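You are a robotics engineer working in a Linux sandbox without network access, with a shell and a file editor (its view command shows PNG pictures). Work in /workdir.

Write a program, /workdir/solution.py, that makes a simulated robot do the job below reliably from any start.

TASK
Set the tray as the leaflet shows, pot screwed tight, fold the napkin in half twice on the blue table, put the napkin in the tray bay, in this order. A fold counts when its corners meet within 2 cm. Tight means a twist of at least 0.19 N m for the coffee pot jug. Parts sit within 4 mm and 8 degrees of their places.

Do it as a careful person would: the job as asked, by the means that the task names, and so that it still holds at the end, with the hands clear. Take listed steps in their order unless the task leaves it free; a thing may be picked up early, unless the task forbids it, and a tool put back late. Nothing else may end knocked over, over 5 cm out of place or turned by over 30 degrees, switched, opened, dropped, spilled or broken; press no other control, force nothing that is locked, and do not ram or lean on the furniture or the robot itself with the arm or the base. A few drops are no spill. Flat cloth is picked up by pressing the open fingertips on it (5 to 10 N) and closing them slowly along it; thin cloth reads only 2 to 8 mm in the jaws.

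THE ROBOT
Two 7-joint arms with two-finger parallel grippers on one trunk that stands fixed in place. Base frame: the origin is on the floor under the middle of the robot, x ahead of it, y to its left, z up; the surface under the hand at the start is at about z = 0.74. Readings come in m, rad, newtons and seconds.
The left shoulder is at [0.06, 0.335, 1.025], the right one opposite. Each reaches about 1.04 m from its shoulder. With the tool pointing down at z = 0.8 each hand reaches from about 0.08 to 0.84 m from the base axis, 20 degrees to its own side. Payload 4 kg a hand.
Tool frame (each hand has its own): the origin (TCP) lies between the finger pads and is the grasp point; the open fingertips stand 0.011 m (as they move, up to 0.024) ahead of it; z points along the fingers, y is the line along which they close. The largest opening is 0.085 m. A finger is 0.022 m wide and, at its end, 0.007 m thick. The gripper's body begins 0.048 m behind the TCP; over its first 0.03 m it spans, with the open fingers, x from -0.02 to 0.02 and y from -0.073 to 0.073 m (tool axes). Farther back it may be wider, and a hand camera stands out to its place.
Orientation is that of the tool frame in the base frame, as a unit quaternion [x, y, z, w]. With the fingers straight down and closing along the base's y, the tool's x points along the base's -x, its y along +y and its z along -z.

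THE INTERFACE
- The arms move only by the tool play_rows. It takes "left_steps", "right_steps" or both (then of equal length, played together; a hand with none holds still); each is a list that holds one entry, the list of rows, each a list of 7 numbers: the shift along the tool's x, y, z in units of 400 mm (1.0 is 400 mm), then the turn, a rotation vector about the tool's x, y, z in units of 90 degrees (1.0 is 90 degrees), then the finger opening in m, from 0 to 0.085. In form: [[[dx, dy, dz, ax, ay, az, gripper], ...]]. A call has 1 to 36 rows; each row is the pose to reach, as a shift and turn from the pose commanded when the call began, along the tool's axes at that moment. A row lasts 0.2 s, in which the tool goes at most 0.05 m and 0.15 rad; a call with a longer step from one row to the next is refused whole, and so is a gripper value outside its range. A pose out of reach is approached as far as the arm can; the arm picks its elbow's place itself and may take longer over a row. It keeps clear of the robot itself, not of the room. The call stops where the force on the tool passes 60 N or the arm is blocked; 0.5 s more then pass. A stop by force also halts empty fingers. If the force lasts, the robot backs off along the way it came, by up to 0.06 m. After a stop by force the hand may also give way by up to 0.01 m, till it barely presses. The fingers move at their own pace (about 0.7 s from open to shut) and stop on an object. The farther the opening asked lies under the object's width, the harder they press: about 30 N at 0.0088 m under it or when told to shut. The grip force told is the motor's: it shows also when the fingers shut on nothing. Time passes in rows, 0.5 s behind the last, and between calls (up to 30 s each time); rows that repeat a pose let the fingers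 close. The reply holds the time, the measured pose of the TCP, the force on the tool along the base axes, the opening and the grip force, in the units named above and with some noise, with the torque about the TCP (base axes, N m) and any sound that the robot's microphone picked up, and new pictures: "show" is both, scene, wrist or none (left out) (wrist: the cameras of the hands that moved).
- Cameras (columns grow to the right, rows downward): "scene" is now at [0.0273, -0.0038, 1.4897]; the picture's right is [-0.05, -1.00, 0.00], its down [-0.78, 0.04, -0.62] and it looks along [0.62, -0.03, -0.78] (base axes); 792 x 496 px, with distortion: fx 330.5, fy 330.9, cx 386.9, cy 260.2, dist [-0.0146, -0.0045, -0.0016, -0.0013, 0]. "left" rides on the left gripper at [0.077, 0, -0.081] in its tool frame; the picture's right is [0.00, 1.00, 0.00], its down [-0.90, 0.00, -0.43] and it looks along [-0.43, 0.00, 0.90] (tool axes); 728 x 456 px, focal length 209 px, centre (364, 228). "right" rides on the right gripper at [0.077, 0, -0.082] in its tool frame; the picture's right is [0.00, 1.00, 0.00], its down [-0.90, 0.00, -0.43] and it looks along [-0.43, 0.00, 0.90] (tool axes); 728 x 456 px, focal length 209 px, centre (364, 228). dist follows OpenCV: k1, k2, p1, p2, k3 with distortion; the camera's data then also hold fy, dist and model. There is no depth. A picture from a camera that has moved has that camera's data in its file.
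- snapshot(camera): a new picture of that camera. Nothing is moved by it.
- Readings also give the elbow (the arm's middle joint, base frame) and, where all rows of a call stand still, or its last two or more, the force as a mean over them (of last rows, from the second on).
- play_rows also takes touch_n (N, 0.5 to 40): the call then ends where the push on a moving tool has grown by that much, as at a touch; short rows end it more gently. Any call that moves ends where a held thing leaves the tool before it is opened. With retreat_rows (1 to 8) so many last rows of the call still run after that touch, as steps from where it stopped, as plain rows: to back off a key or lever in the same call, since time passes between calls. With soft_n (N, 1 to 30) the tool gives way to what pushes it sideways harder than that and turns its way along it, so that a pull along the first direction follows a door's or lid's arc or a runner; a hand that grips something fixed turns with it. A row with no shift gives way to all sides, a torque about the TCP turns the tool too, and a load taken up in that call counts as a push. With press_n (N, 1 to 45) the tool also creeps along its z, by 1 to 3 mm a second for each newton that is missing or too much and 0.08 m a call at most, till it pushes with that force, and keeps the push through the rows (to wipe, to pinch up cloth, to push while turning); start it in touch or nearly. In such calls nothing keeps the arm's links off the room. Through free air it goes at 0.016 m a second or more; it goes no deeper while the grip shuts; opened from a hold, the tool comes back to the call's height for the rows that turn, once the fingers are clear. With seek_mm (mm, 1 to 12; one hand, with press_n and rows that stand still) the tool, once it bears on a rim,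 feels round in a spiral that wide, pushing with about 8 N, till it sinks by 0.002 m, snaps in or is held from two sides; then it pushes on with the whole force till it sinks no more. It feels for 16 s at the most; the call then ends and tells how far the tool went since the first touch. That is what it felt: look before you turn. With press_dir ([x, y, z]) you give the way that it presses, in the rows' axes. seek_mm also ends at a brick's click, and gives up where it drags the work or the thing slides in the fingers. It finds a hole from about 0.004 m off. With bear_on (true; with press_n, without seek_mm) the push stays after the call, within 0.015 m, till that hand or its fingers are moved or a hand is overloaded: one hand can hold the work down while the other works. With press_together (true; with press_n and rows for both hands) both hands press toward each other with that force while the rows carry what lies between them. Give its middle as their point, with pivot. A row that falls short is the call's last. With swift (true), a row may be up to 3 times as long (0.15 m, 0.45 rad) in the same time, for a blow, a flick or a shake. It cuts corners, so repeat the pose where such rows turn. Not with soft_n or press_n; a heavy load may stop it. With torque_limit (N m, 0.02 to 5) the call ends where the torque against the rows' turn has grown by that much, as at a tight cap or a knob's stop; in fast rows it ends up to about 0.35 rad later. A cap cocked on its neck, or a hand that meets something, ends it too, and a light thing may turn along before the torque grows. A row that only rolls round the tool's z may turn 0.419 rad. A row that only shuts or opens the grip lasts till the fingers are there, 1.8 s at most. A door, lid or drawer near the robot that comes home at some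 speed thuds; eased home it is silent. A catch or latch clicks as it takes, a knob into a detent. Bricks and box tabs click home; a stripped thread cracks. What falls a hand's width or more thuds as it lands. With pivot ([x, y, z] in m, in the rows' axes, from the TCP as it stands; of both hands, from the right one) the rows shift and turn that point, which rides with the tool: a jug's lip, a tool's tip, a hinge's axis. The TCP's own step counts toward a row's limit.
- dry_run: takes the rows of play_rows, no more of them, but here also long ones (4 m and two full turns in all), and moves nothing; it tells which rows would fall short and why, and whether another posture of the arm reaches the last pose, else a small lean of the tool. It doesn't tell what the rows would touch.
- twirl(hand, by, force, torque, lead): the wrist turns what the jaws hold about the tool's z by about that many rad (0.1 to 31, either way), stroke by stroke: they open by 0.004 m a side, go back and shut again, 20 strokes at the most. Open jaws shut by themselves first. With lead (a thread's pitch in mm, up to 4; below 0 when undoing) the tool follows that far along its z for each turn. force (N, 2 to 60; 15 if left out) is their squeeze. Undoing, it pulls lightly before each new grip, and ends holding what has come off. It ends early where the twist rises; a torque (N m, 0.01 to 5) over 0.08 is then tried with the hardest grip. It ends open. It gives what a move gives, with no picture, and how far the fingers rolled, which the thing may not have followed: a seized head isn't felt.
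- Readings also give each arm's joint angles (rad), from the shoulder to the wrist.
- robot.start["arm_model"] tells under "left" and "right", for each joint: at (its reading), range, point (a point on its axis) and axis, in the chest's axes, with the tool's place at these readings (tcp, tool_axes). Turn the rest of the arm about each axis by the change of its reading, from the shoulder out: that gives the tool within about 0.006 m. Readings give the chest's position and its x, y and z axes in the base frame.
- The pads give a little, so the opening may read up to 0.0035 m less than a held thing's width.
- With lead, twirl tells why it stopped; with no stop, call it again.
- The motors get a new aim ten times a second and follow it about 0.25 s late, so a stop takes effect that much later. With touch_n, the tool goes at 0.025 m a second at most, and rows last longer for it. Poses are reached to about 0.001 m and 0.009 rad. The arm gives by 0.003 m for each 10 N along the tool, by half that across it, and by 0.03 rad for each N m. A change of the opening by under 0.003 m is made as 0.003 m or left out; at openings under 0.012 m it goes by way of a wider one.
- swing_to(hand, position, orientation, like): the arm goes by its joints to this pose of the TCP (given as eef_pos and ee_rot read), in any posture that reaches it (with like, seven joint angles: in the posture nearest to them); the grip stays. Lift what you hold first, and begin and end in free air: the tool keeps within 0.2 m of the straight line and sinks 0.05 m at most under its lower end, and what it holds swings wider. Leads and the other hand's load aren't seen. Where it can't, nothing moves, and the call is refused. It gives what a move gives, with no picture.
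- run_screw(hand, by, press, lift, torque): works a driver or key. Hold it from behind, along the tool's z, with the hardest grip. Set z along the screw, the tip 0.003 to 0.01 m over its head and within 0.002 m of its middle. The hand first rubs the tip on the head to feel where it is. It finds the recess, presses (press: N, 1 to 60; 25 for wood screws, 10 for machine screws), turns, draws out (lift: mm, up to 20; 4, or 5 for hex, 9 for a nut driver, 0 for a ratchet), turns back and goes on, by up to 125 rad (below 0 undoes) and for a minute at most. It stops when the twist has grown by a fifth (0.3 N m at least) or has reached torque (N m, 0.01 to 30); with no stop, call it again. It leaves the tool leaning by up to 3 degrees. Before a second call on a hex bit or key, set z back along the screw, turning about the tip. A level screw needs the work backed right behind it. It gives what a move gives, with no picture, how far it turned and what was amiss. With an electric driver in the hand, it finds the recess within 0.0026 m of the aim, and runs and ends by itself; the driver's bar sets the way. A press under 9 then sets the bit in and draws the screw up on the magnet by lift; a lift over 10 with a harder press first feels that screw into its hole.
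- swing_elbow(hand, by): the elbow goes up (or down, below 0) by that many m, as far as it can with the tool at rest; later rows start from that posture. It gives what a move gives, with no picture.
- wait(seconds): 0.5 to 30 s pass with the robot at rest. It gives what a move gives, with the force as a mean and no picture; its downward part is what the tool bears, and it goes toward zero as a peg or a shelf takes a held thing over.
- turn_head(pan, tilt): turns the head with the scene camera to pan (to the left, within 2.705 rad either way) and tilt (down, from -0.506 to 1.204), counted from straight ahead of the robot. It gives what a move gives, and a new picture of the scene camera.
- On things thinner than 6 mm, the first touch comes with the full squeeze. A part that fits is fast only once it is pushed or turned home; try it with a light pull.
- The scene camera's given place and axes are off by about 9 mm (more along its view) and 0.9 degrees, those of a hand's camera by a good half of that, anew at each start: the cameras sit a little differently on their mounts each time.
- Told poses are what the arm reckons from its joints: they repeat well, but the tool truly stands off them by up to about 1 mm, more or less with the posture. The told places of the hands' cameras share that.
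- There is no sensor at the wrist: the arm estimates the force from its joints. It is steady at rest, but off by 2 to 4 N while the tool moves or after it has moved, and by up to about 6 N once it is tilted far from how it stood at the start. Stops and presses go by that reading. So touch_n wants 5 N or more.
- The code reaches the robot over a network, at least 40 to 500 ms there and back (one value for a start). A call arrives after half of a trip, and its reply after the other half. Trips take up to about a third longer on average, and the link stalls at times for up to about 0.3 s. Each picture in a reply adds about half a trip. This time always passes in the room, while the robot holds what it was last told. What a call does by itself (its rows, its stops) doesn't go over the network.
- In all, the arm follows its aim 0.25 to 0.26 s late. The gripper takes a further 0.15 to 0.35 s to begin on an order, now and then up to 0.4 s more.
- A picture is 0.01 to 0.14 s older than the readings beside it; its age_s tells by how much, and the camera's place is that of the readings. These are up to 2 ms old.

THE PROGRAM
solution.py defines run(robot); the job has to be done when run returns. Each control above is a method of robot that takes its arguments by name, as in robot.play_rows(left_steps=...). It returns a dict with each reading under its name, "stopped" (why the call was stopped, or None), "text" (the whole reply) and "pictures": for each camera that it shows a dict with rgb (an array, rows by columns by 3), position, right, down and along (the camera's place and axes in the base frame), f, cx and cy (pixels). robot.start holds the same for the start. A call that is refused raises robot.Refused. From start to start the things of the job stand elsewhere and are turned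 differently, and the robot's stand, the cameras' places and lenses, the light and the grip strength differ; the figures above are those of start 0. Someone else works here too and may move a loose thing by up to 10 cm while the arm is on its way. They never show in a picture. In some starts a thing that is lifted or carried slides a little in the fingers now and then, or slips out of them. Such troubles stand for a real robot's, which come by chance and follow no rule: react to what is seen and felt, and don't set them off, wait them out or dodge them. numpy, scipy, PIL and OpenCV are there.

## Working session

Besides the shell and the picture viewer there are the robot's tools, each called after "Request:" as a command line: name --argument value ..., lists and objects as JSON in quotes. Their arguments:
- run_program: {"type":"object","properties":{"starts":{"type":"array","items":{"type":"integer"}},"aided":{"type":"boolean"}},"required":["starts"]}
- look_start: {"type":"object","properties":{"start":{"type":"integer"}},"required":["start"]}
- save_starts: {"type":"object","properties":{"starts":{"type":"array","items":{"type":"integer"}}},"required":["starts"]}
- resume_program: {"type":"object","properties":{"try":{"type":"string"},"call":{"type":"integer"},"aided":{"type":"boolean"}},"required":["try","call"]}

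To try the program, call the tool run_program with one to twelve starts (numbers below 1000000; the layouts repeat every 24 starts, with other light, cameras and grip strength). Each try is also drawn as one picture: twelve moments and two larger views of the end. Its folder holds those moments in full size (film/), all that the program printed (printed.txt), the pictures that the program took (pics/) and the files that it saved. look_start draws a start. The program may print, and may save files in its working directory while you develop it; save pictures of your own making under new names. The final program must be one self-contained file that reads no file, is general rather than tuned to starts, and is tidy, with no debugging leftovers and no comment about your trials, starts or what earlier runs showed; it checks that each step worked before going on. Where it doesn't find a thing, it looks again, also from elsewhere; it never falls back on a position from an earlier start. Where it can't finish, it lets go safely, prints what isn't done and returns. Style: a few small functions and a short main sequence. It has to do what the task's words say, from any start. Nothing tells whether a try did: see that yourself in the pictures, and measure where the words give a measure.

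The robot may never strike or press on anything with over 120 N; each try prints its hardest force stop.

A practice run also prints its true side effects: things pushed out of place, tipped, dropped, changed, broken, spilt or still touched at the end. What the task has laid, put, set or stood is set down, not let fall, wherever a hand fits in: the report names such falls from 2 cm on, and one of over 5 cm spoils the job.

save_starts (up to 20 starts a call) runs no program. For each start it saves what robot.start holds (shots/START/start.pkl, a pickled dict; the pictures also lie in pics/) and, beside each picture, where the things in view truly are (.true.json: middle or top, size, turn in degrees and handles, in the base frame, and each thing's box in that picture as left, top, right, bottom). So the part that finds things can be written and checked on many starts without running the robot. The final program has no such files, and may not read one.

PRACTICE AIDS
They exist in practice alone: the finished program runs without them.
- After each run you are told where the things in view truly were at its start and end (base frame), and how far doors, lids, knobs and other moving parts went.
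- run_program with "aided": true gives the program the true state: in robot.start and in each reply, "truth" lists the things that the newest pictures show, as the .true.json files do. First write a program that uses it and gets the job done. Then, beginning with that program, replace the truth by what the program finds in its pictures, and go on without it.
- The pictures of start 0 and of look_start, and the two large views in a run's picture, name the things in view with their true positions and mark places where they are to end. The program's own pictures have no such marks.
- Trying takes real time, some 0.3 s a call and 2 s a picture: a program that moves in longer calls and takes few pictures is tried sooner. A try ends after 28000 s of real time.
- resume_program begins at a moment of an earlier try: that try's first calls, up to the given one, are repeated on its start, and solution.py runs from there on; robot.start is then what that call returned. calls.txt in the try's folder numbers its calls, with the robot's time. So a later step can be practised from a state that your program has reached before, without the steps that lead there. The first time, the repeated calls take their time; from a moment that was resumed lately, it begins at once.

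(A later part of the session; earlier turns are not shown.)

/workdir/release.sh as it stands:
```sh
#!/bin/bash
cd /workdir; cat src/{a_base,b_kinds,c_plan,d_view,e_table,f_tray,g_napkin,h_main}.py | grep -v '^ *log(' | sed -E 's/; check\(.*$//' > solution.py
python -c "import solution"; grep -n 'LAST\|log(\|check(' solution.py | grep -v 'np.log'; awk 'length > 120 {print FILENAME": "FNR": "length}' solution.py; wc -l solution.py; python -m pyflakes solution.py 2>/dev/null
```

Request:
run_program --starts '[1223,1247,1219,1200,1205,1210,1218,1271]' --aided true

```text
start 1223: the program ran to its end; ended at 377 s after 134 calls; force stops 0; side effects: none; picture: runs/083_start1223/film.png
truly, at the start (base frame, m): coffee pot boiler middle [0.787, 0.037, 0.772], turned 13.0 degrees; coffee funnel middle [0.441, -0.157, 0.765], turned 110.0 degrees; filter gasket middle [0.502, -0.226, 0.762], turned -83.0 degrees; coffee pot lid middle [0.68, 0.029, 0.757], turned -69.0 degrees; demitasse middle [0.494, -0.367, 0.762], turned -76.0 degrees; demitasse middle [0.526, -0.503, 0.762], turned 73.0 degrees; blue sugar bowl middle [0.477, 0.078, 0.758], turned -73.0 degrees; sugar bowl lid middle [0.566, 0.023, 0.755], turned 42.0 degrees; coffee pot jug middle [0.47, -0.036, 0.775], turned 83.0 degrees; napkin middle [0.635, 0.305, 0.74], its own corners [[0.463, 0.445, 0.741], [0.495, 0.144, 0.741], [0.797, 0.171, 0.741], [0.765, 0.471, 0.742]], 100% lying open; blue table top [0.765, 0.0, 0.74], turned -90.0 degrees; tray bay top [0.67, -0.332, 0.745], turned -90.0 degrees; funnel rest middle [0.498, -0.191, 0.759], turned -83.0 degrees; coffee tray middle [0.67, -0.25, 0.75], turned -90.0 degrees
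truly, at the end (base frame, m): coffee pot boiler middle [0.787, 0.037, 0.772], turned 13.0 degrees; coffee funnel middle [0.741, -0.332, 0.771], turned 80.0 degrees; coffee pot lid middle [0.68, 0.029, 0.757], turned -69.0 degrees; demitasse middle [0.609, -0.102, 0.768], turned -65.0 degrees; demitasse middle [0.526, -0.503, 0.762], turned 73.0 degrees; blue sugar bowl middle [0.477, 0.078, 0.758], turned -73.0 degrees; sugar bowl lid middle [0.566, 0.023, 0.755], turned 42.0 degrees; coffee pot jug middle [0.476, 0.004, 0.78], turned 82.0 degrees; napkin middle [0.635, 0.305, 0.74], its own corners [[0.463, 0.445, 0.741], [0.495, 0.144, 0.741], [0.797, 0.171, 0.741], [0.765, 0.471, 0.742]], 100% lying open; blue table top [0.765, 0.0, 0.74], turned -90.0 degrees; funnel rest middle [0.496, -0.192, 0.759], turned -81.0 degrees; coffee tray middle [0.67, -0.25, 0.75], turned -90.0 degrees; coffee tray leaflet middle [0.945, -0.312, 0.873], turned -92.0 degrees
(75/70)(72/69)(72/68)P(76/74)(74/74)(75/74)P(74/73) ok

start 1247: the program ran to its end; ended at 502 s after 174 calls; force stops 0; side effects: none; picture: runs/083_start1247/film.png
truly, at the start (base frame, m): coffee pot boiler middle [0.787, 0.037, 0.772], turned 13.0 degrees; coffee funnel middle [0.441, -0.157, 0.765], turned 110.0 degrees; filter gasket middle [0.502, -0.226, 0.762], turned -83.0 degrees; coffee pot lid middle [0.68, 0.029, 0.757], turned -69.0 degrees; demitasse middle [0.494, -0.367, 0.762], turned -76.0 degrees; demitasse middle [0.526, -0.503, 0.762], turned 73.0 degrees; blue sugar bowl middle [0.477, 0.077, 0.758], turned -73.0 degrees; sugar bowl lid middle [0.566, 0.023, 0.755], turned 42.0 degrees; coffee pot jug middle [0.47, -0.036, 0.775], turned 83.0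 degrees; napkin middle [0.635, 0.305, 0.74], its own corners [[0.463, 0.445, 0.741], [0.495, 0.144, 0.741], [0.797, 0.171, 0.741], [0.765, 0.471, 0.742]], 100% lying open; blue table top [0.765, 0.0, 0.74], turned -90.0 degrees; tray bay top [0.67, -0.332, 0.745], turned -90.0 degrees; funnel rest middle [0.498, -0.191, 0.759], turned -83.0 degrees; coffee tray middle [0.67, -0.25, 0.75], turned -90.0 degrees
truly, at the end (base frame, m): coffee pot boiler middle [0.787, 0.037, 0.772], turned 13.0 degrees; coffee funnel middle [0.74, -0.332, 0.771], turned 80.0 degrees; filter gasket middle [0.67, -0.332, 0.749], turned -123.0 degrees; coffee pot lid middle [0.68, 0.029, 0.757], turned -69.0 degrees; demitasse middle [0.504, -0.11, 0.763], turned 15.0 degrees; demitasse middle [0.526, -0.503, 0.762], turned 73.0 degrees; blue sugar bowl middle [0.477, 0.077, 0.758], turned -73.0 degrees; sugar bowl lid middle [0.566, 0.023, 0.755], turned 42.0 degrees; coffee pot jug middle [0.468, -0.028, 0.775], turned 72.0 degrees; napkin middle [0.635, 0.305, 0.74], its own corners [[0.463, 0.445, 0.741], [0.495, 0.144, 0.741], [0.797, 0.171, 0.741], [0.765, 0.471, 0.742]], 100% lying open; blue table top [0.765, 0.0, 0.74], turned -90.0 degrees; tray bay top [0.67, -0.332, 0.745], turned -90.0 degrees; funnel rest middle [0.486, -0.195, 0.759], turned -75.0 degrees; coffee tray middle [0.67, -0.25, 0.75], turned -90.0 degrees
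(77/76)(75/73)(73/71)P(75/74)(75/74)(75/74)P(83/84)(83/84)(83/84)P(81/84)(82/84)P(83/84) FAIL the cup could not be gripped

start 1219: the program ran to its end; ended at 612 s after 199 calls; force stops 0; side effects: none; picture: runs/083_start1219/film.png
truly, at the start (base frame, m): coffee pot boiler middle [0.836, -0.073, 0.772], turned -102.0 degrees; coffee funnel middle [0.496, -0.315, 0.779], turned -97.0 degrees; filter gasket middle [0.487, -0.384, 0.762], turned -97.0 degrees; coffee pot lid middle [0.714, -0.078, 0.757], turned -68.0 degrees; demitasse middle [0.477, -0.476, 0.762], turned 150.0 degrees; demitasse middle [0.616, -0.626, 0.762], turned 51.0 degrees; blue sugar bowl middle [0.471, -0.034, 0.758], turned -80.0 degrees; sugar bowl lid middle [0.579, -0.07, 0.755], turned -172.0 degrees; coffee pot jug middle [0.487, -0.141, 0.775], turned 89.0 degrees; napkin middle [0.606, 0.219, 0.74], its own corners [[0.447, 0.374, 0.741], [0.452, 0.071, 0.741], [0.755, 0.07, 0.741], [0.751, 0.372, 0.742]], 100% lying open; blue table top [0.765, -0.1, 0.74], turned -90.0 degrees; tray bay top [0.67, -0.432, 0.745], turned -90.0 degrees; funnel rest middle [0.491, -0.35, 0.759], turned -97.0 degrees; coffee tray middle [0.67, -0.35, 0.75], turned -90.0 degrees
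truly, at the end (base frame, m): coffee pot boiler middle [0.836, -0.073, 0.772], turned -102.0 degrees; coffee funnel middle [0.675, -0.458, 0.762], turned 158.0 degrees; filter gasket middle [0.675, -0.435, 0.749], turned -147.0 degrees; coffee pot lid middle [0.714, -0.078, 0.757], turned -68.0 degrees; demitasse middle [0.535, -0.335, 0.763], turned 135.0 degrees; demitasse middle [0.616, -0.626, 0.762], turned 51.0 degrees; blue sugar bowl middle [0.471, -0.034, 0.758], turned -80.0 degrees; sugar bowl lid middle [0.579, -0.07, 0.755], turned -172.0 degrees; coffee pot jug middle [0.487, -0.141, 0.775], turned 89.0 degrees; napkin middle [0.606, 0.219, 0.74], its own corners [[0.447, 0.374, 0.741], [0.452, 0.071, 0.741], [0.755, 0.07, 0.741], [0.751, 0.372, 0.742]], 100% lying open; blue table top [0.765, -0.1, 0.74], turned -90.0 degrees; tray bay top [0.673, -0.432, 0.745], turned -90.0 degrees; funnel rest middle [0.487, -0.349, 0.759], turned -96.0 degrees; coffee tray middle [0.673, -0.35, 0.75], turned -90.0 degrees
(69/68)(71/68)(72/68)P(74/91)(70/91)(70/90)P(74/90)(74/90)(46/90)P(73/88)(73/89)(49/89)P(72/89)(76/76) FAIL the cup could not be gripped

start 1200: the program ran to its end; ended at 193 s after 89 calls; force stops 0; side effects: none; picture: runs/083_start1200/film.png
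truly, at the start (base frame, m): coffee pot boiler middle [0.812, 0.027, 0.772], turned -70.0 degrees; coffee funnel middle [0.53, -0.155, 0.779], turned -90.0 degrees; filter gasket middle [0.53, -0.225, 0.762], turned -90.0 degrees; coffee pot lid middle [0.706, 0.012, 0.757], turned -91.0 degrees; demitasse middle [0.522, -0.329, 0.762], turned 122.0 degrees; demitasse middle [0.596, -0.519, 0.762], turned -87.0 degrees; blue sugar bowl middle [0.537, 0.089, 0.758], turned -120.0 degrees; sugar bowl lid middle [0.626, 0.066, 0.755], turned -86.0 degrees; coffee pot jug middle [0.532, -0.05, 0.775], turned 90.0 degrees; napkin middle [0.713, 0.273, 0.74], its own corners [[0.57, 0.443, 0.741], [0.545, 0.141, 0.741], [0.847, 0.11, 0.741], [0.872, 0.411, 0.742]], 100% lying open; blue table top [0.815, 0.0, 0.74], turned -90.0 degrees; tray bay top [0.72, -0.332, 0.745], turned -90.0 degrees; funnel rest middle [0.53, -0.19, 0.759], turned -90.0 degrees; coffee tray middle [0.72, -0.25, 0.75], turned -90.0 degrees
truly, at the end (base frame, m): coffee pot boiler middle [0.812, 0.027, 0.772], turned -70.0 degrees; coffee funnel middle [0.788, -0.332, 0.771], turned -130.0 degrees; coffee pot lid middle [0.706, 0.012, 0.757], turned -91.0 degrees; demitasse middle [0.651, -0.103, 0.768], turned 137.0 degrees; demitasse middle [0.596, -0.519, 0.762], turned -87.0 degrees; blue sugar bowl middle [0.537, 0.089, 0.758], turned -120.0 degrees; sugar bowl lid middle [0.626, 0.066, 0.755], turned -86.0 degrees; coffee pot jug middle [0.532, -0.049, 0.775], turned 93.0 degrees; napkin middle [0.713, 0.273, 0.74], its own corners [[0.57, 0.443, 0.741], [0.545, 0.141, 0.741], [0.847, 0.11, 0.741], [0.872, 0.411, 0.742]], 100% lying open; blue table top [0.815, 0.0, 0.74], turned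 -90.0 degrees; funnel rest middle [0.53, -0.191, 0.759], turned -90.0 degrees; coffee tray middle [0.716, -0.25, 0.75], turned -89.0 degrees; coffee tray leaflet middle [1.025, -0.111, 0.873], turned -99.0 degrees
(76/74)(74/74) ok

start 1205: the program ran to its end; ended at 145 s after 72 calls; force stops 0; side effects: none; picture: runs/083_start1205/film.png
truly, at the start (base frame, m): coffee pot boiler middle [0.7, -0.075, 0.772], turned -90.0 degrees; coffee funnel middle [0.425, -0.244, 0.779], turned -86.0 degrees; filter gasket middle [0.43, -0.314, 0.762], turned -86.0 degrees; coffee pot lid middle [0.603, -0.097, 0.757], turned -91.0 degrees; demitasse middle [0.455, -0.478, 0.762], turned -108.0 degrees; demitasse middle [0.472, -0.63, 0.762], turned 56.0 degrees; blue sugar bowl middle [0.847, -0.047, 0.758], turned 162.0 degrees; sugar bowl lid middle [0.548, -0.012, 0.755], turned -84.0 degrees; coffee pot jug middle [0.41, -0.106, 0.775], turned 100.0 degrees; napkin middle [0.571, 0.205, 0.74], its own corners [[0.374, 0.306, 0.741], [0.467, 0.019, 0.741], [0.758, 0.107, 0.741], [0.664, 0.394, 0.742]], 100% lying open; blue table top [0.715, -0.1, 0.74], turned -90.0 degrees; tray bay top [0.62, -0.432, 0.745], turned -90.0 degrees; coffee tray middle [0.62, -0.35, 0.75], turned -90.0 degrees; funnel rest middle [0.427, -0.279, 0.759], turned -86.0 degrees; coffee tray leaflet middle [0.889, -0.34, 0.873], turned -96.0 degrees
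truly, at the end (base frame, m): coffee pot boiler middle [0.7, -0.075, 0.772], turned -90.0 degrees; coffee funnel middle [0.691, -0.432, 0.771], turned -106.0 degrees; filter gasket middle [0.62, -0.433, 0.749], turned -147.0 degrees; coffee pot lid middle [0.603, -0.097, 0.757], turned -91.0 degrees; demitasse middle [0.557, -0.201, 0.768], turned -110.0 degrees; demitasse middle [0.472, -0.63, 0.762], turned 56.0 degrees; blue sugar bowl middle [0.847, -0.047, 0.758], turned 162.0 degrees; sugar bowl lid middle [0.548, -0.012, 0.755], turned -84.0 degrees; coffee pot jug middle [0.41, -0.106, 0.775], turned 100.0 degrees; napkin middle [0.571, 0.205, 0.74], its own corners [[0.374, 0.306, 0.741], [0.467, 0.019, 0.741], [0.758, 0.107, 0.741], [0.664, 0.394, 0.742]], 100% lying open; blue table top [0.715, -0.1, 0.74], turned -90.0 degrees; funnel rest middle [0.427, -0.279, 0.759], turned -86.0 degrees; coffee tray middle [0.62, -0.35, 0.75], turned -90.0 degrees; coffee tray leaflet middle [0.889, -0.34, 0.873], turned -96.0 degrees
(74/72) ok

start 1210: the program ran to its end; ended at 270 s after 103 calls; force stops 0; side effects: none; picture: runs/083_start1210/film.png
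truly, at the start (base frame, m): coffee pot boiler middle [0.891, -0.11, 0.772], turned -92.0 degrees; coffee funnel middle [0.482, -0.268, 0.779], turned -85.0 degrees; filter gasket middle [0.488, -0.338, 0.762], turned -85.0 degrees; coffee pot lid middle [0.698, -0.054, 0.757], turned -78.0 degrees; demitasse middle [0.488, -0.432, 0.762], turned -109.0 degrees; demitasse middle [0.472, -0.583, 0.762], turned 137.0 degrees; blue sugar bowl middle [0.481, -0.033, 0.758], turned -105.0 degrees; sugar bowl lid middle [0.615, -0.082, 0.755], turned -90.0 degrees; coffee pot jug middle [0.473, -0.139, 0.775], turned -22.0 degrees; napkin middle [0.696, 0.169, 0.74], its own corners [[0.542, 0.329, 0.741], [0.537, 0.027, 0.741], [0.84, 0.015, 0.741], [0.846, 0.317, 0.742]], 100% lying open; blue table top [0.765, -0.1, 0.74], turned -90.0 degrees; tray bay top [0.67, -0.432, 0.745], turned -90.0 degrees; funnel rest middle [0.485, -0.303, 0.759], turned -85.0 degrees; coffee tray middle [0.67, -0.35, 0.75], turned -90.0 degrees
truly, at the end (base frame, m): coffee pot boiler middle [0.891, -0.11, 0.772], turned -92.0 degrees; coffee funnel middle [0.741, -0.432, 0.771], turned -106.0 degrees; filter gasket middle [0.67, -0.432, 0.749], turned -145.0 degrees; coffee pot lid middle [0.698, -0.054, 0.757], turned -78.0 degrees; demitasse middle [0.608, -0.201, 0.768], turned -161.0 degrees; demitasse middle [0.472, -0.583, 0.762], turned 137.0 degrees; blue sugar bowl middle [0.481, -0.033, 0.758], turned -105.0 degrees; sugar bowl lid middle [0.615, -0.082, 0.755], turned -90.0 degrees; coffee pot jug middle [0.473, -0.139, 0.775], turned -22.0 degrees; napkin middle [0.696, 0.169, 0.74], its own corners [[0.542, 0.329, 0.741], [0.537, 0.027, 0.741], [0.84, 0.015, 0.741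], [0.846, 0.317, 0.742]], 100% lying open; blue table top [0.765, -0.1, 0.74], turned -90.0 degrees; tray bay top [0.67, -0.432, 0.745], turned -90.0 degrees; funnel rest middle [0.484, -0.302, 0.759], turned -84.0 degrees; coffee tray middle [0.67, -0.35, 0.75], turned -90.0 degrees; coffee tray leaflet middle [0.912, -0.403, 0.873], turned -88.0 degrees
(74/72)(72/72)(72/72)P(0/0) ok

start 1218: the program ran to its end; ended at 156 s after 76 calls; force stops 0; side effects: none; picture: runs/083_start1218/film.png
truly, at the start (base frame, m): coffee pot boiler middle [0.805, -0.078, 0.772], turned -114.0 degrees; coffee funnel middle [0.531, -0.25, 0.779], turned -102.0 degrees; filter gasket middle [0.516, -0.319, 0.762], turned -102.0 degrees; coffee pot lid middle [0.7, -0.08, 0.757], turned -90.0 degrees; demitasse middle [0.554, -0.439, 0.762], turned 45.0 degrees; demitasse middle [0.651, -0.594, 0.762], turned 28.0 degrees; blue sugar bowl middle [0.525, -0.021, 0.758], turned -159.0 degrees; sugar bowl lid middle [0.624, -0.097, 0.755], turned -89.0 degrees; coffee pot jug middle [0.518, -0.13, 0.775], turned -11.0 degrees; napkin middle [0.686, 0.198, 0.74], its own corners [[0.523, 0.349, 0.741], [0.535, 0.047, 0.741], [0.839, 0.053, 0.741], [0.827, 0.355, 0.742]], 100% lying open; blue table top [0.815, -0.1, 0.74], turned -90.0 degrees; tray bay top [0.72, -0.432, 0.745], turned -90.0 degrees; funnel rest middle [0.524, -0.284, 0.759], turned -102.0 degrees; coffee tray middle [0.72, -0.35, 0.75], turned -90.0 degrees
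truly, at the end (base frame, m): coffee pot boiler middle [0.805, -0.078, 0.772], turned -114.0 degrees; coffee funnel middle [0.786, -0.46, 0.76], turned 2.0 degrees; filter gasket middle [0.719, -0.43, 0.749], turned -142.0 degrees; coffee pot lid middle [0.7, -0.08, 0.757], turned -90.0 degrees; demitasse middle [0.656, -0.199, 0.768], turned 99.0 degrees; demitasse middle [0.651, -0.594, 0.762], turned 28.0 degrees; blue sugar bowl middle [0.525, -0.021, 0.758], turned -159.0 degrees; sugar bowl lid middle [0.624, -0.097, 0.755], turned -89.0 degrees; coffee pot jug middle [0.518, -0.13, 0.775], turned -11.0 degrees; napkin middle [0.686, 0.198, 0.74], its own corners [[0.523, 0.349, 0.741], [0.535, 0.047, 0.741], [0.839, 0.053, 0.741], [0.827, 0.355, 0.742]], 100% lying open; blue table top [0.815, -0.1, 0.74], turned -90.0 degrees; tray bay top [0.719, -0.43, 0.745], turned -90.0 degrees; funnel rest middle [0.523, -0.286, 0.759], turned -102.0 degrees; coffee tray middle [0.718, -0.348, 0.75], turned -90.0 degrees; coffee tray leaflet middle [1.01, -0.255, 0.873], turned -89.0 degrees
(73/73) ok

start 1271: the program ran to its end; ended at 520 s after 160 calls; force stops 0; side effects: none; picture: runs/083_start1271/film.png
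truly, at the start (base frame, m): coffee pot boiler middle [0.787, 0.037, 0.772], turned 13.0 degrees; coffee funnel middle [0.441, -0.157, 0.765], turned 110.0 degrees; filter gasket middle [0.502, -0.226, 0.762], turned -83.0 degrees; coffee pot lid middle [0.68, 0.029, 0.757], turned -69.0 degrees; demitasse middle [0.494, -0.367, 0.762], turned -76.0 degrees; demitasse middle [0.526, -0.503, 0.762], turned 73.0 degrees; blue sugar bowl middle [0.477, 0.077, 0.758], turned -73.0 degrees; sugar bowl lid middle [0.566, 0.023, 0.755], turned 42.0 degrees; coffee pot jug middle [0.47, -0.036, 0.775], turned 83.0 degrees; napkin middle [0.635, 0.305, 0.74], its own corners [[0.463, 0.445, 0.741], [0.495, 0.144, 0.741], [0.797, 0.171, 0.741], [0.765, 0.471, 0.742]], 100% lying open; blue table top [0.765, 0.0, 0.74], turned -90.0 degrees; tray bay top [0.67, -0.332, 0.745], turned -90.0 degrees; funnel rest middle [0.498, -0.191, 0.759], turned -83.0 degrees; coffee tray middle [0.67, -0.25, 0.75], turned -90.0 degrees
truly, at the end (base frame, m): coffee pot boiler middle [0.787, 0.037, 0.772], turned 13.0 degrees; coffee funnel middle [0.74, -0.334, 0.771], turned 80.0 degrees; filter gasket middle [0.671, -0.334, 0.749], turned -123.0 degrees; coffee pot lid middle [0.68, 0.029, 0.757], turned -69.0 degrees; demitasse middle [0.524, -0.116, 0.762], turned -4.0 degrees; demitasse middle [0.526, -0.503, 0.762], turned 73.0 degrees; blue sugar bowl middle [0.477, 0.077, 0.758], turned -73.0 degrees; sugar bowl lid middle [0.566, 0.023, 0.755], turned 42.0 degrees; coffee pot jug middle [0.47, -0.035, 0.775], turned 83.0 degrees; napkin middle [0.635, 0.305, 0.74], its own corners [[0.463, 0.445, 0.741], [0.495, 0.144, 0.741], [0.797, 0.171, 0.741], [0.765, 0.471, 0.742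]], 100% lying open; blue table top [0.765, 0.0, 0.74], turned -90.0 degrees; tray bay top [0.67, -0.332, 0.745], turned -90.0 degrees; funnel rest middle [0.49, -0.189, 0.759], turned -79.0 degrees; coffee tray middle [0.67, -0.25, 0.75], turned -90.0 degrees; coffee tray leaflet middle [0.945, -0.312, 0.873], turned -92.0 degrees
(71/70)(72/70)(71/69)P(74/74)(74/74)(75/74)P(75/74)(74/74)P(74/74)(74/74)P(74/74) FAIL the cup could not be gripped
```

```bash
cd /workdir; for s in 1247 1271 1219 1223; do echo "== $s"; grep -v "fit \|ERR\|held\|search " runs/083_start$s/log.txt | tr '\n' '~' | sed -E 's/~ +/ /g; s/~\)/)/g' | tr '~' '\n' | sed -E 's/, array\(\[\[.*\]\]\)\), \(/ /; s/array//g; s/, \(\[\[.*//' | cut -c1-170 | tail -n +8 | head -34; done; cat runs/083_start1271/calls.txt | sed -n 100,130p | tr '\n' ';'
```

```text
== 1247
111    true [0.534, -0.154, 0.768] 76
145    true [0.533, -0.156, 0.767] 73
179    true [0.533, -0.157, 0.767] 71
179 push [(([ 0.55188948, -0.20182029,  0.79135623]) ([ 0.53136827, -0.14543874,  0.79135623])
204 pushed [-0.02 0.057 0.001] [1 0.2 -1.1]
213    true [0.53, -0.111, 0.762] 74
251    true [0.53, -0.111, 0.762] 74
286    true [0.53, -0.111, 0.762] 74
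286 push [(([ 0.57774464, -0.09448865,  0.78729912]) ([ 0.53835233, -0.10143458,  0.78729912])
310 pushed [-0.04 -0.007 0] [-0.8 0.7 -0.9]
320    true [0.504, -0.11, 0.763] 84
358    true [0.504, -0.11, 0.763] 84
395    true [0.504, -0.11, 0.763] 84
395 push None
431    true [0.504, -0.11, 0.763] 84
469    true [0.504, -0.11, 0.763] 84
469 push None
502    true [0.504, -0.11, 0.763] 84
== 1271
130    true [0.533, -0.157, 0.768] 70
168    true [0.533, -0.157, 0.768] 70
207    true [0.533, -0.158, 0.768] 69
207 push [(([ 0.55121042, -0.20319924,  0.79169487]) ([ 0.53068921, -0.14681768,  0.79169487])
234 pushed [-0.02 0.056 0] [0.6 1.3 0.3]
246    true [0.524, -0.116, 0.762] 74
288    true [0.524, -0.116, 0.762] 74
326    true [0.524, -0.116, 0.762] 74
326 push None
364    true [0.524, -0.116, 0.762] 74
403    true [0.524, -0.116, 0.762] 74
403 push None
440    true [0.524, -0.116, 0.762] 74
481    true [0.524, -0.116, 0.762] 74
481 push None
519    true [0.524, -0.116, 0.762] 74
== 1219
120    true [0.534, -0.313, 0.768] 68
156    true [0.534, -0.313, 0.768] 68
191    true [0.534, -0.313, 0.768] 68
191 push [(([ 0.53586932, -0.26329776,  0.78166455]) ([ 0.5289234 , -0.30269007,  0.78166455])
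215 pushed [-0.007 -0.039 0.001] [-0.1 -0.5 0]
226    true [0.533, -0.339, 0.765] 91
249 grip cup R [-0.291 -0.382 -0.877] w -0.0057 False
261    true [0.533, -0.339, 0.765] 91
299    true [0.535, -0.339, 0.764] 90
299 push [(([ 0.49946153, -0.35204961,  0.78609663]) ([ 0.48556968, -0.43083423,  0.78609663])
333 pushed [-0.014 -0.078 0] [-0.7 -0.4 -0.5]
344    true [0.535, -0.339, 0.764] 90
371 grip cup R [-0.091 0.561 -0.823] w -0.0057 False
383    true [0.535, -0.339, 0.764] 90
411 grip cup R [-0.179 -0.352 -0.919] w -0.0057 False
423    true [0.535, -0.339, 0.764] 90
423 push [(([ 0.46700821, -0.34545542,  0.78487121]) ([ 0.48090006, -0.42424004,  0.78487121])
453 pushed [0.009 -0.046 0.001] [0.4 -0.7 1.2]
464    true [0.535, -0.337, 0.763] 88
497    true [0.535, -0.336, 0.763] 89
524 grip cup R [-0.127 -0.552 -0.824] w -0.0057 False
536    true [0.535, -0.336, 0.763] 89
536 push [(([ 0.46685467, -0.34071445,  0.78479311]) ([ 0.48074652, -0.41949908,  0.78479311])
568 pushed [0.013 -0.077 0.001] [-0.3 1 -0.2]
579    true [0.535, -0.336, 0.763] 89
600 grip cup R [-0.564 -0.018 -0.825] w -0.0057 False
611    true [0.535, -0.335, 0.763] 76
== 1223
117    true [0.534, -0.159, 0.768] 70
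153    true [0.533, -0.16, 0.768] 69
186    true [0.534, -0.16, 0.768] 68
186 push [(([ 0.53457832, -0.20943798,  0.78012677]) ([ 0.52068646, -0.13065336,  0.78012677])
213 pushed [-0.013 0.079 0.001] [-0.6 0.3 -1.3]
223    true [0.531, -0.1, 0.762] 74
262    true [0.531, -0.1, 0.762] 74
286 NOT OK right [2.4 0 18.3] [0.2 1.01 -0.77 1.28 0.76 1.32 0.52] None
298    true [0.531, -0.1, 0.762] 74
298 push [(([ 0.57370299, -0.06697799,  0.78779227]) ([ 0.53906197, -0.08697799,  0.78779227])
324 pushed [-0.035 -0.02 -0.001] [0.7 1.1 -1]
335    true [0.509, -0.1, 0.762] 73
364 grip cup R [0.068 -0.187 -0.98] w -0.0002 True
375 down cup high 0.0018 F [-2.1 1.4 1.5] True
377 off cup [0.2 -0.3 2]
100 287.9 s snapshot;101 310.4 s play_rows;102 311.8 s play_rows;103 313.8 s play_rows;104 315.4 s play_rows;105 318.9 s play_rows;106 319.4 s snapshot;107 322.7 s play_rows;108 323.1 s snapshot;109 325.9 s play_rows;110 326.5 s snapshot;111 348.3 s play_rows;112 349.8 s play_rows;113 351.6 s play_rows;114 353.5 s play_rows;115 357.1 s play_rows;116 357.4 s snapshot;117 360.8 s play_rows;118 361.2 s snapshot;119 364.1 s play_rows;120 364.5 s snapshot;121 386.8 s play_rows;122 388.3 s play_rows;123 390.2 s play_rows;124 392.0 s play_rows;125 395.5 s play_rows;126 395.9 s snapshot;127 399.3 s play_rows;128 399.7 s snapshot;129 402.6 s play_rows;130 403.1 s snapshot;
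```

View /workdir/runs/083_start1271/film.png

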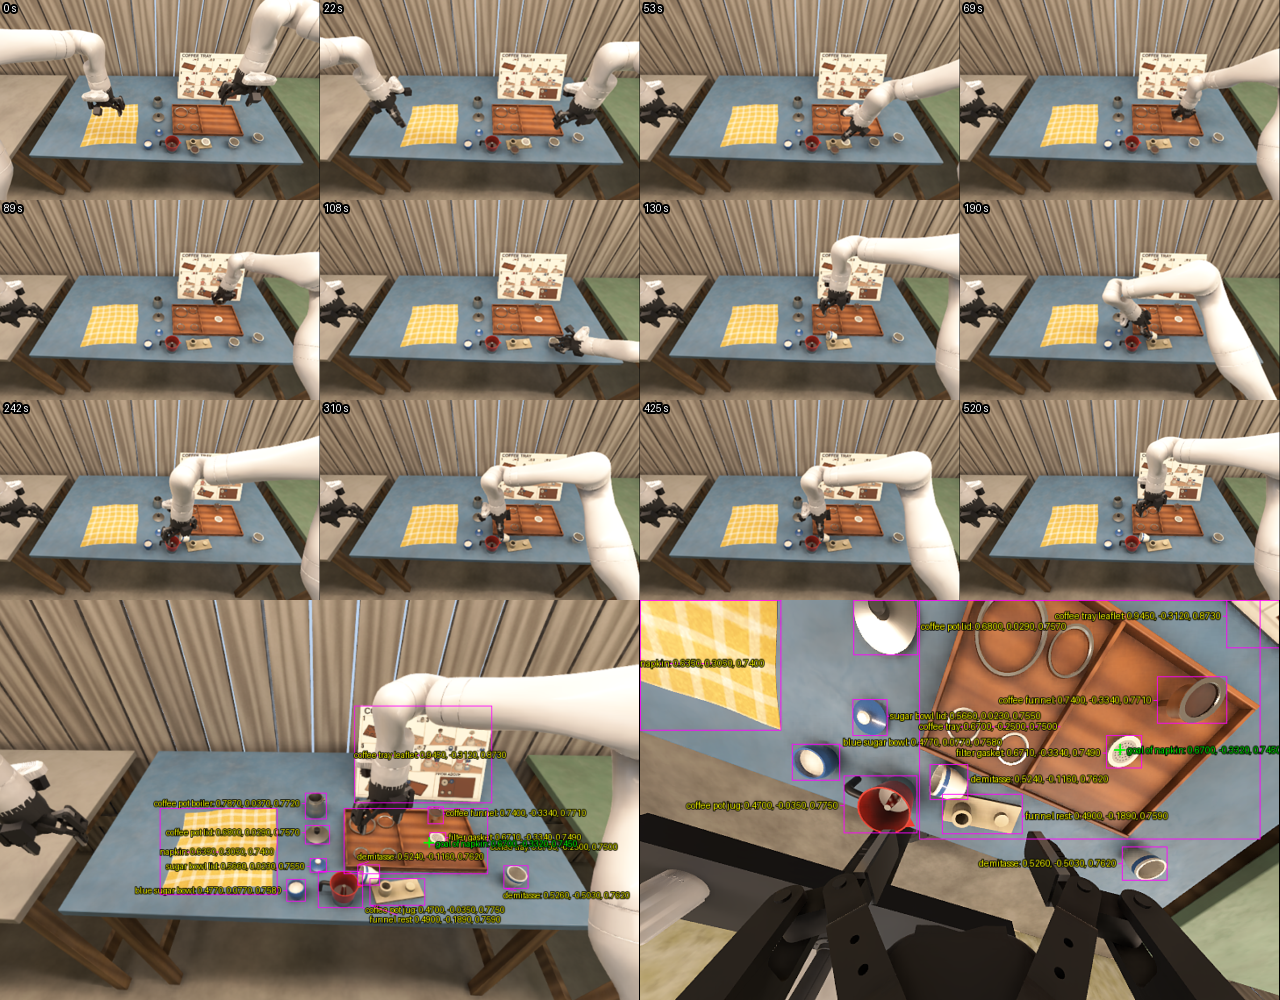

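```bash
cd /workdir; ./release.sh; cp solution.py release_084.py; diff release_070.py solution.py
```

```text
1329 solution.py
10a11
> import itertools
298a300,327
> def plan_push(arm, table, part):
>     """The first and last pose of a push that brings a fallen part more into the open; None if there is none."""
>     def room(shift):
>         return min((norm(posts[:, :2] - (middle + shift)[:2]) - posts[:, 2]).min(), part.kind.radius + 0.03)
> 
>     def rating(way, length):
>         end = middle + length * way
>         if end[0] < table.edge + 0.05 or abs(end[1] - table.tray[1]) > 0.3:
>             return -1.0
>         squeeze = min(clearances(body + shift, posts).min() for shift in line(0 * way, length * way, 6))
>         return room(length * way) + 3 * min(squeeze - min(clearances(body, posts).min(), 0), 0) - 0.05 * length
> 
>     posts, body = table.posts(part), part.foot + circle_strokes(part.kind.side, 12)[:, 0] @ turn(-part.tilt)
>     middle = part.foot + turn(part.tilt) @ heart(part.kind)
>     plans = [(-0.5, None)]
>     for way in toward(HEADINGS):
>         mark, length = max((rating(way, length), length) for length in (0.03, 0.05, 0.07, 0.09))
>         if mark < room(0) + 0.004:
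>             continue
>         behind = level(middle - way * (((middle - body) @ way).max() + 0.022), max(body[:, 2].min(), TABLE))
>         for rise, side, lean in itertools.product((0.011, 0.022), range(4), (0, 0.35)):
>             R = facing(bearing(way) + side * np.pi / 2, lean)
>             poses = [(behind + rise * UP + gone * way - tip_reach(0) * R[:, 2], R) for gone in (0, 0.04, length + 0.01)]
>             ease = min(rate_grip(arm, *pose, 0, posts) for pose in poses)
>             plans.append((mark + ease - 0.7 * rise - (ease < -0.003), poses[::2]))
>     return max(plans, key=lambda plan: plan[0])[1]
> 
> 
842a872,884
> def push_clear(arm, table, part):
>     """Pushes a fallen part that is hemmed in out into the open, with closed fingertips, and finds it again."""
>     push = plan_push(arm, table, part)
>     if push:
>         (start, R), (end, _) = push
>         travel(arm, start + 0.05 * UP, R, 0, table.posts())
>         if arm.go(start, R, step=0.008, touch_n=8):
>             arm.go(end, R, step=0.005, touch_n=7)
>             part.foot = part.foot + level(arm.p - start)
>         release(arm, 0)
>         table.search(arm, part)
> 
> 
846c888
<     for deeper in (0, 0.002, 0.003, 0.004, 0.002, 0):
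---
>     for attempt, deeper in enumerate((0, 0.002, 0.001, 0.003, 0.004, 0.002, 0, 0.003, 0.001)):
856a899,900
>             if attempt % 2 and part.tilt.any():
>                 push_clear(arm, table, part)
```

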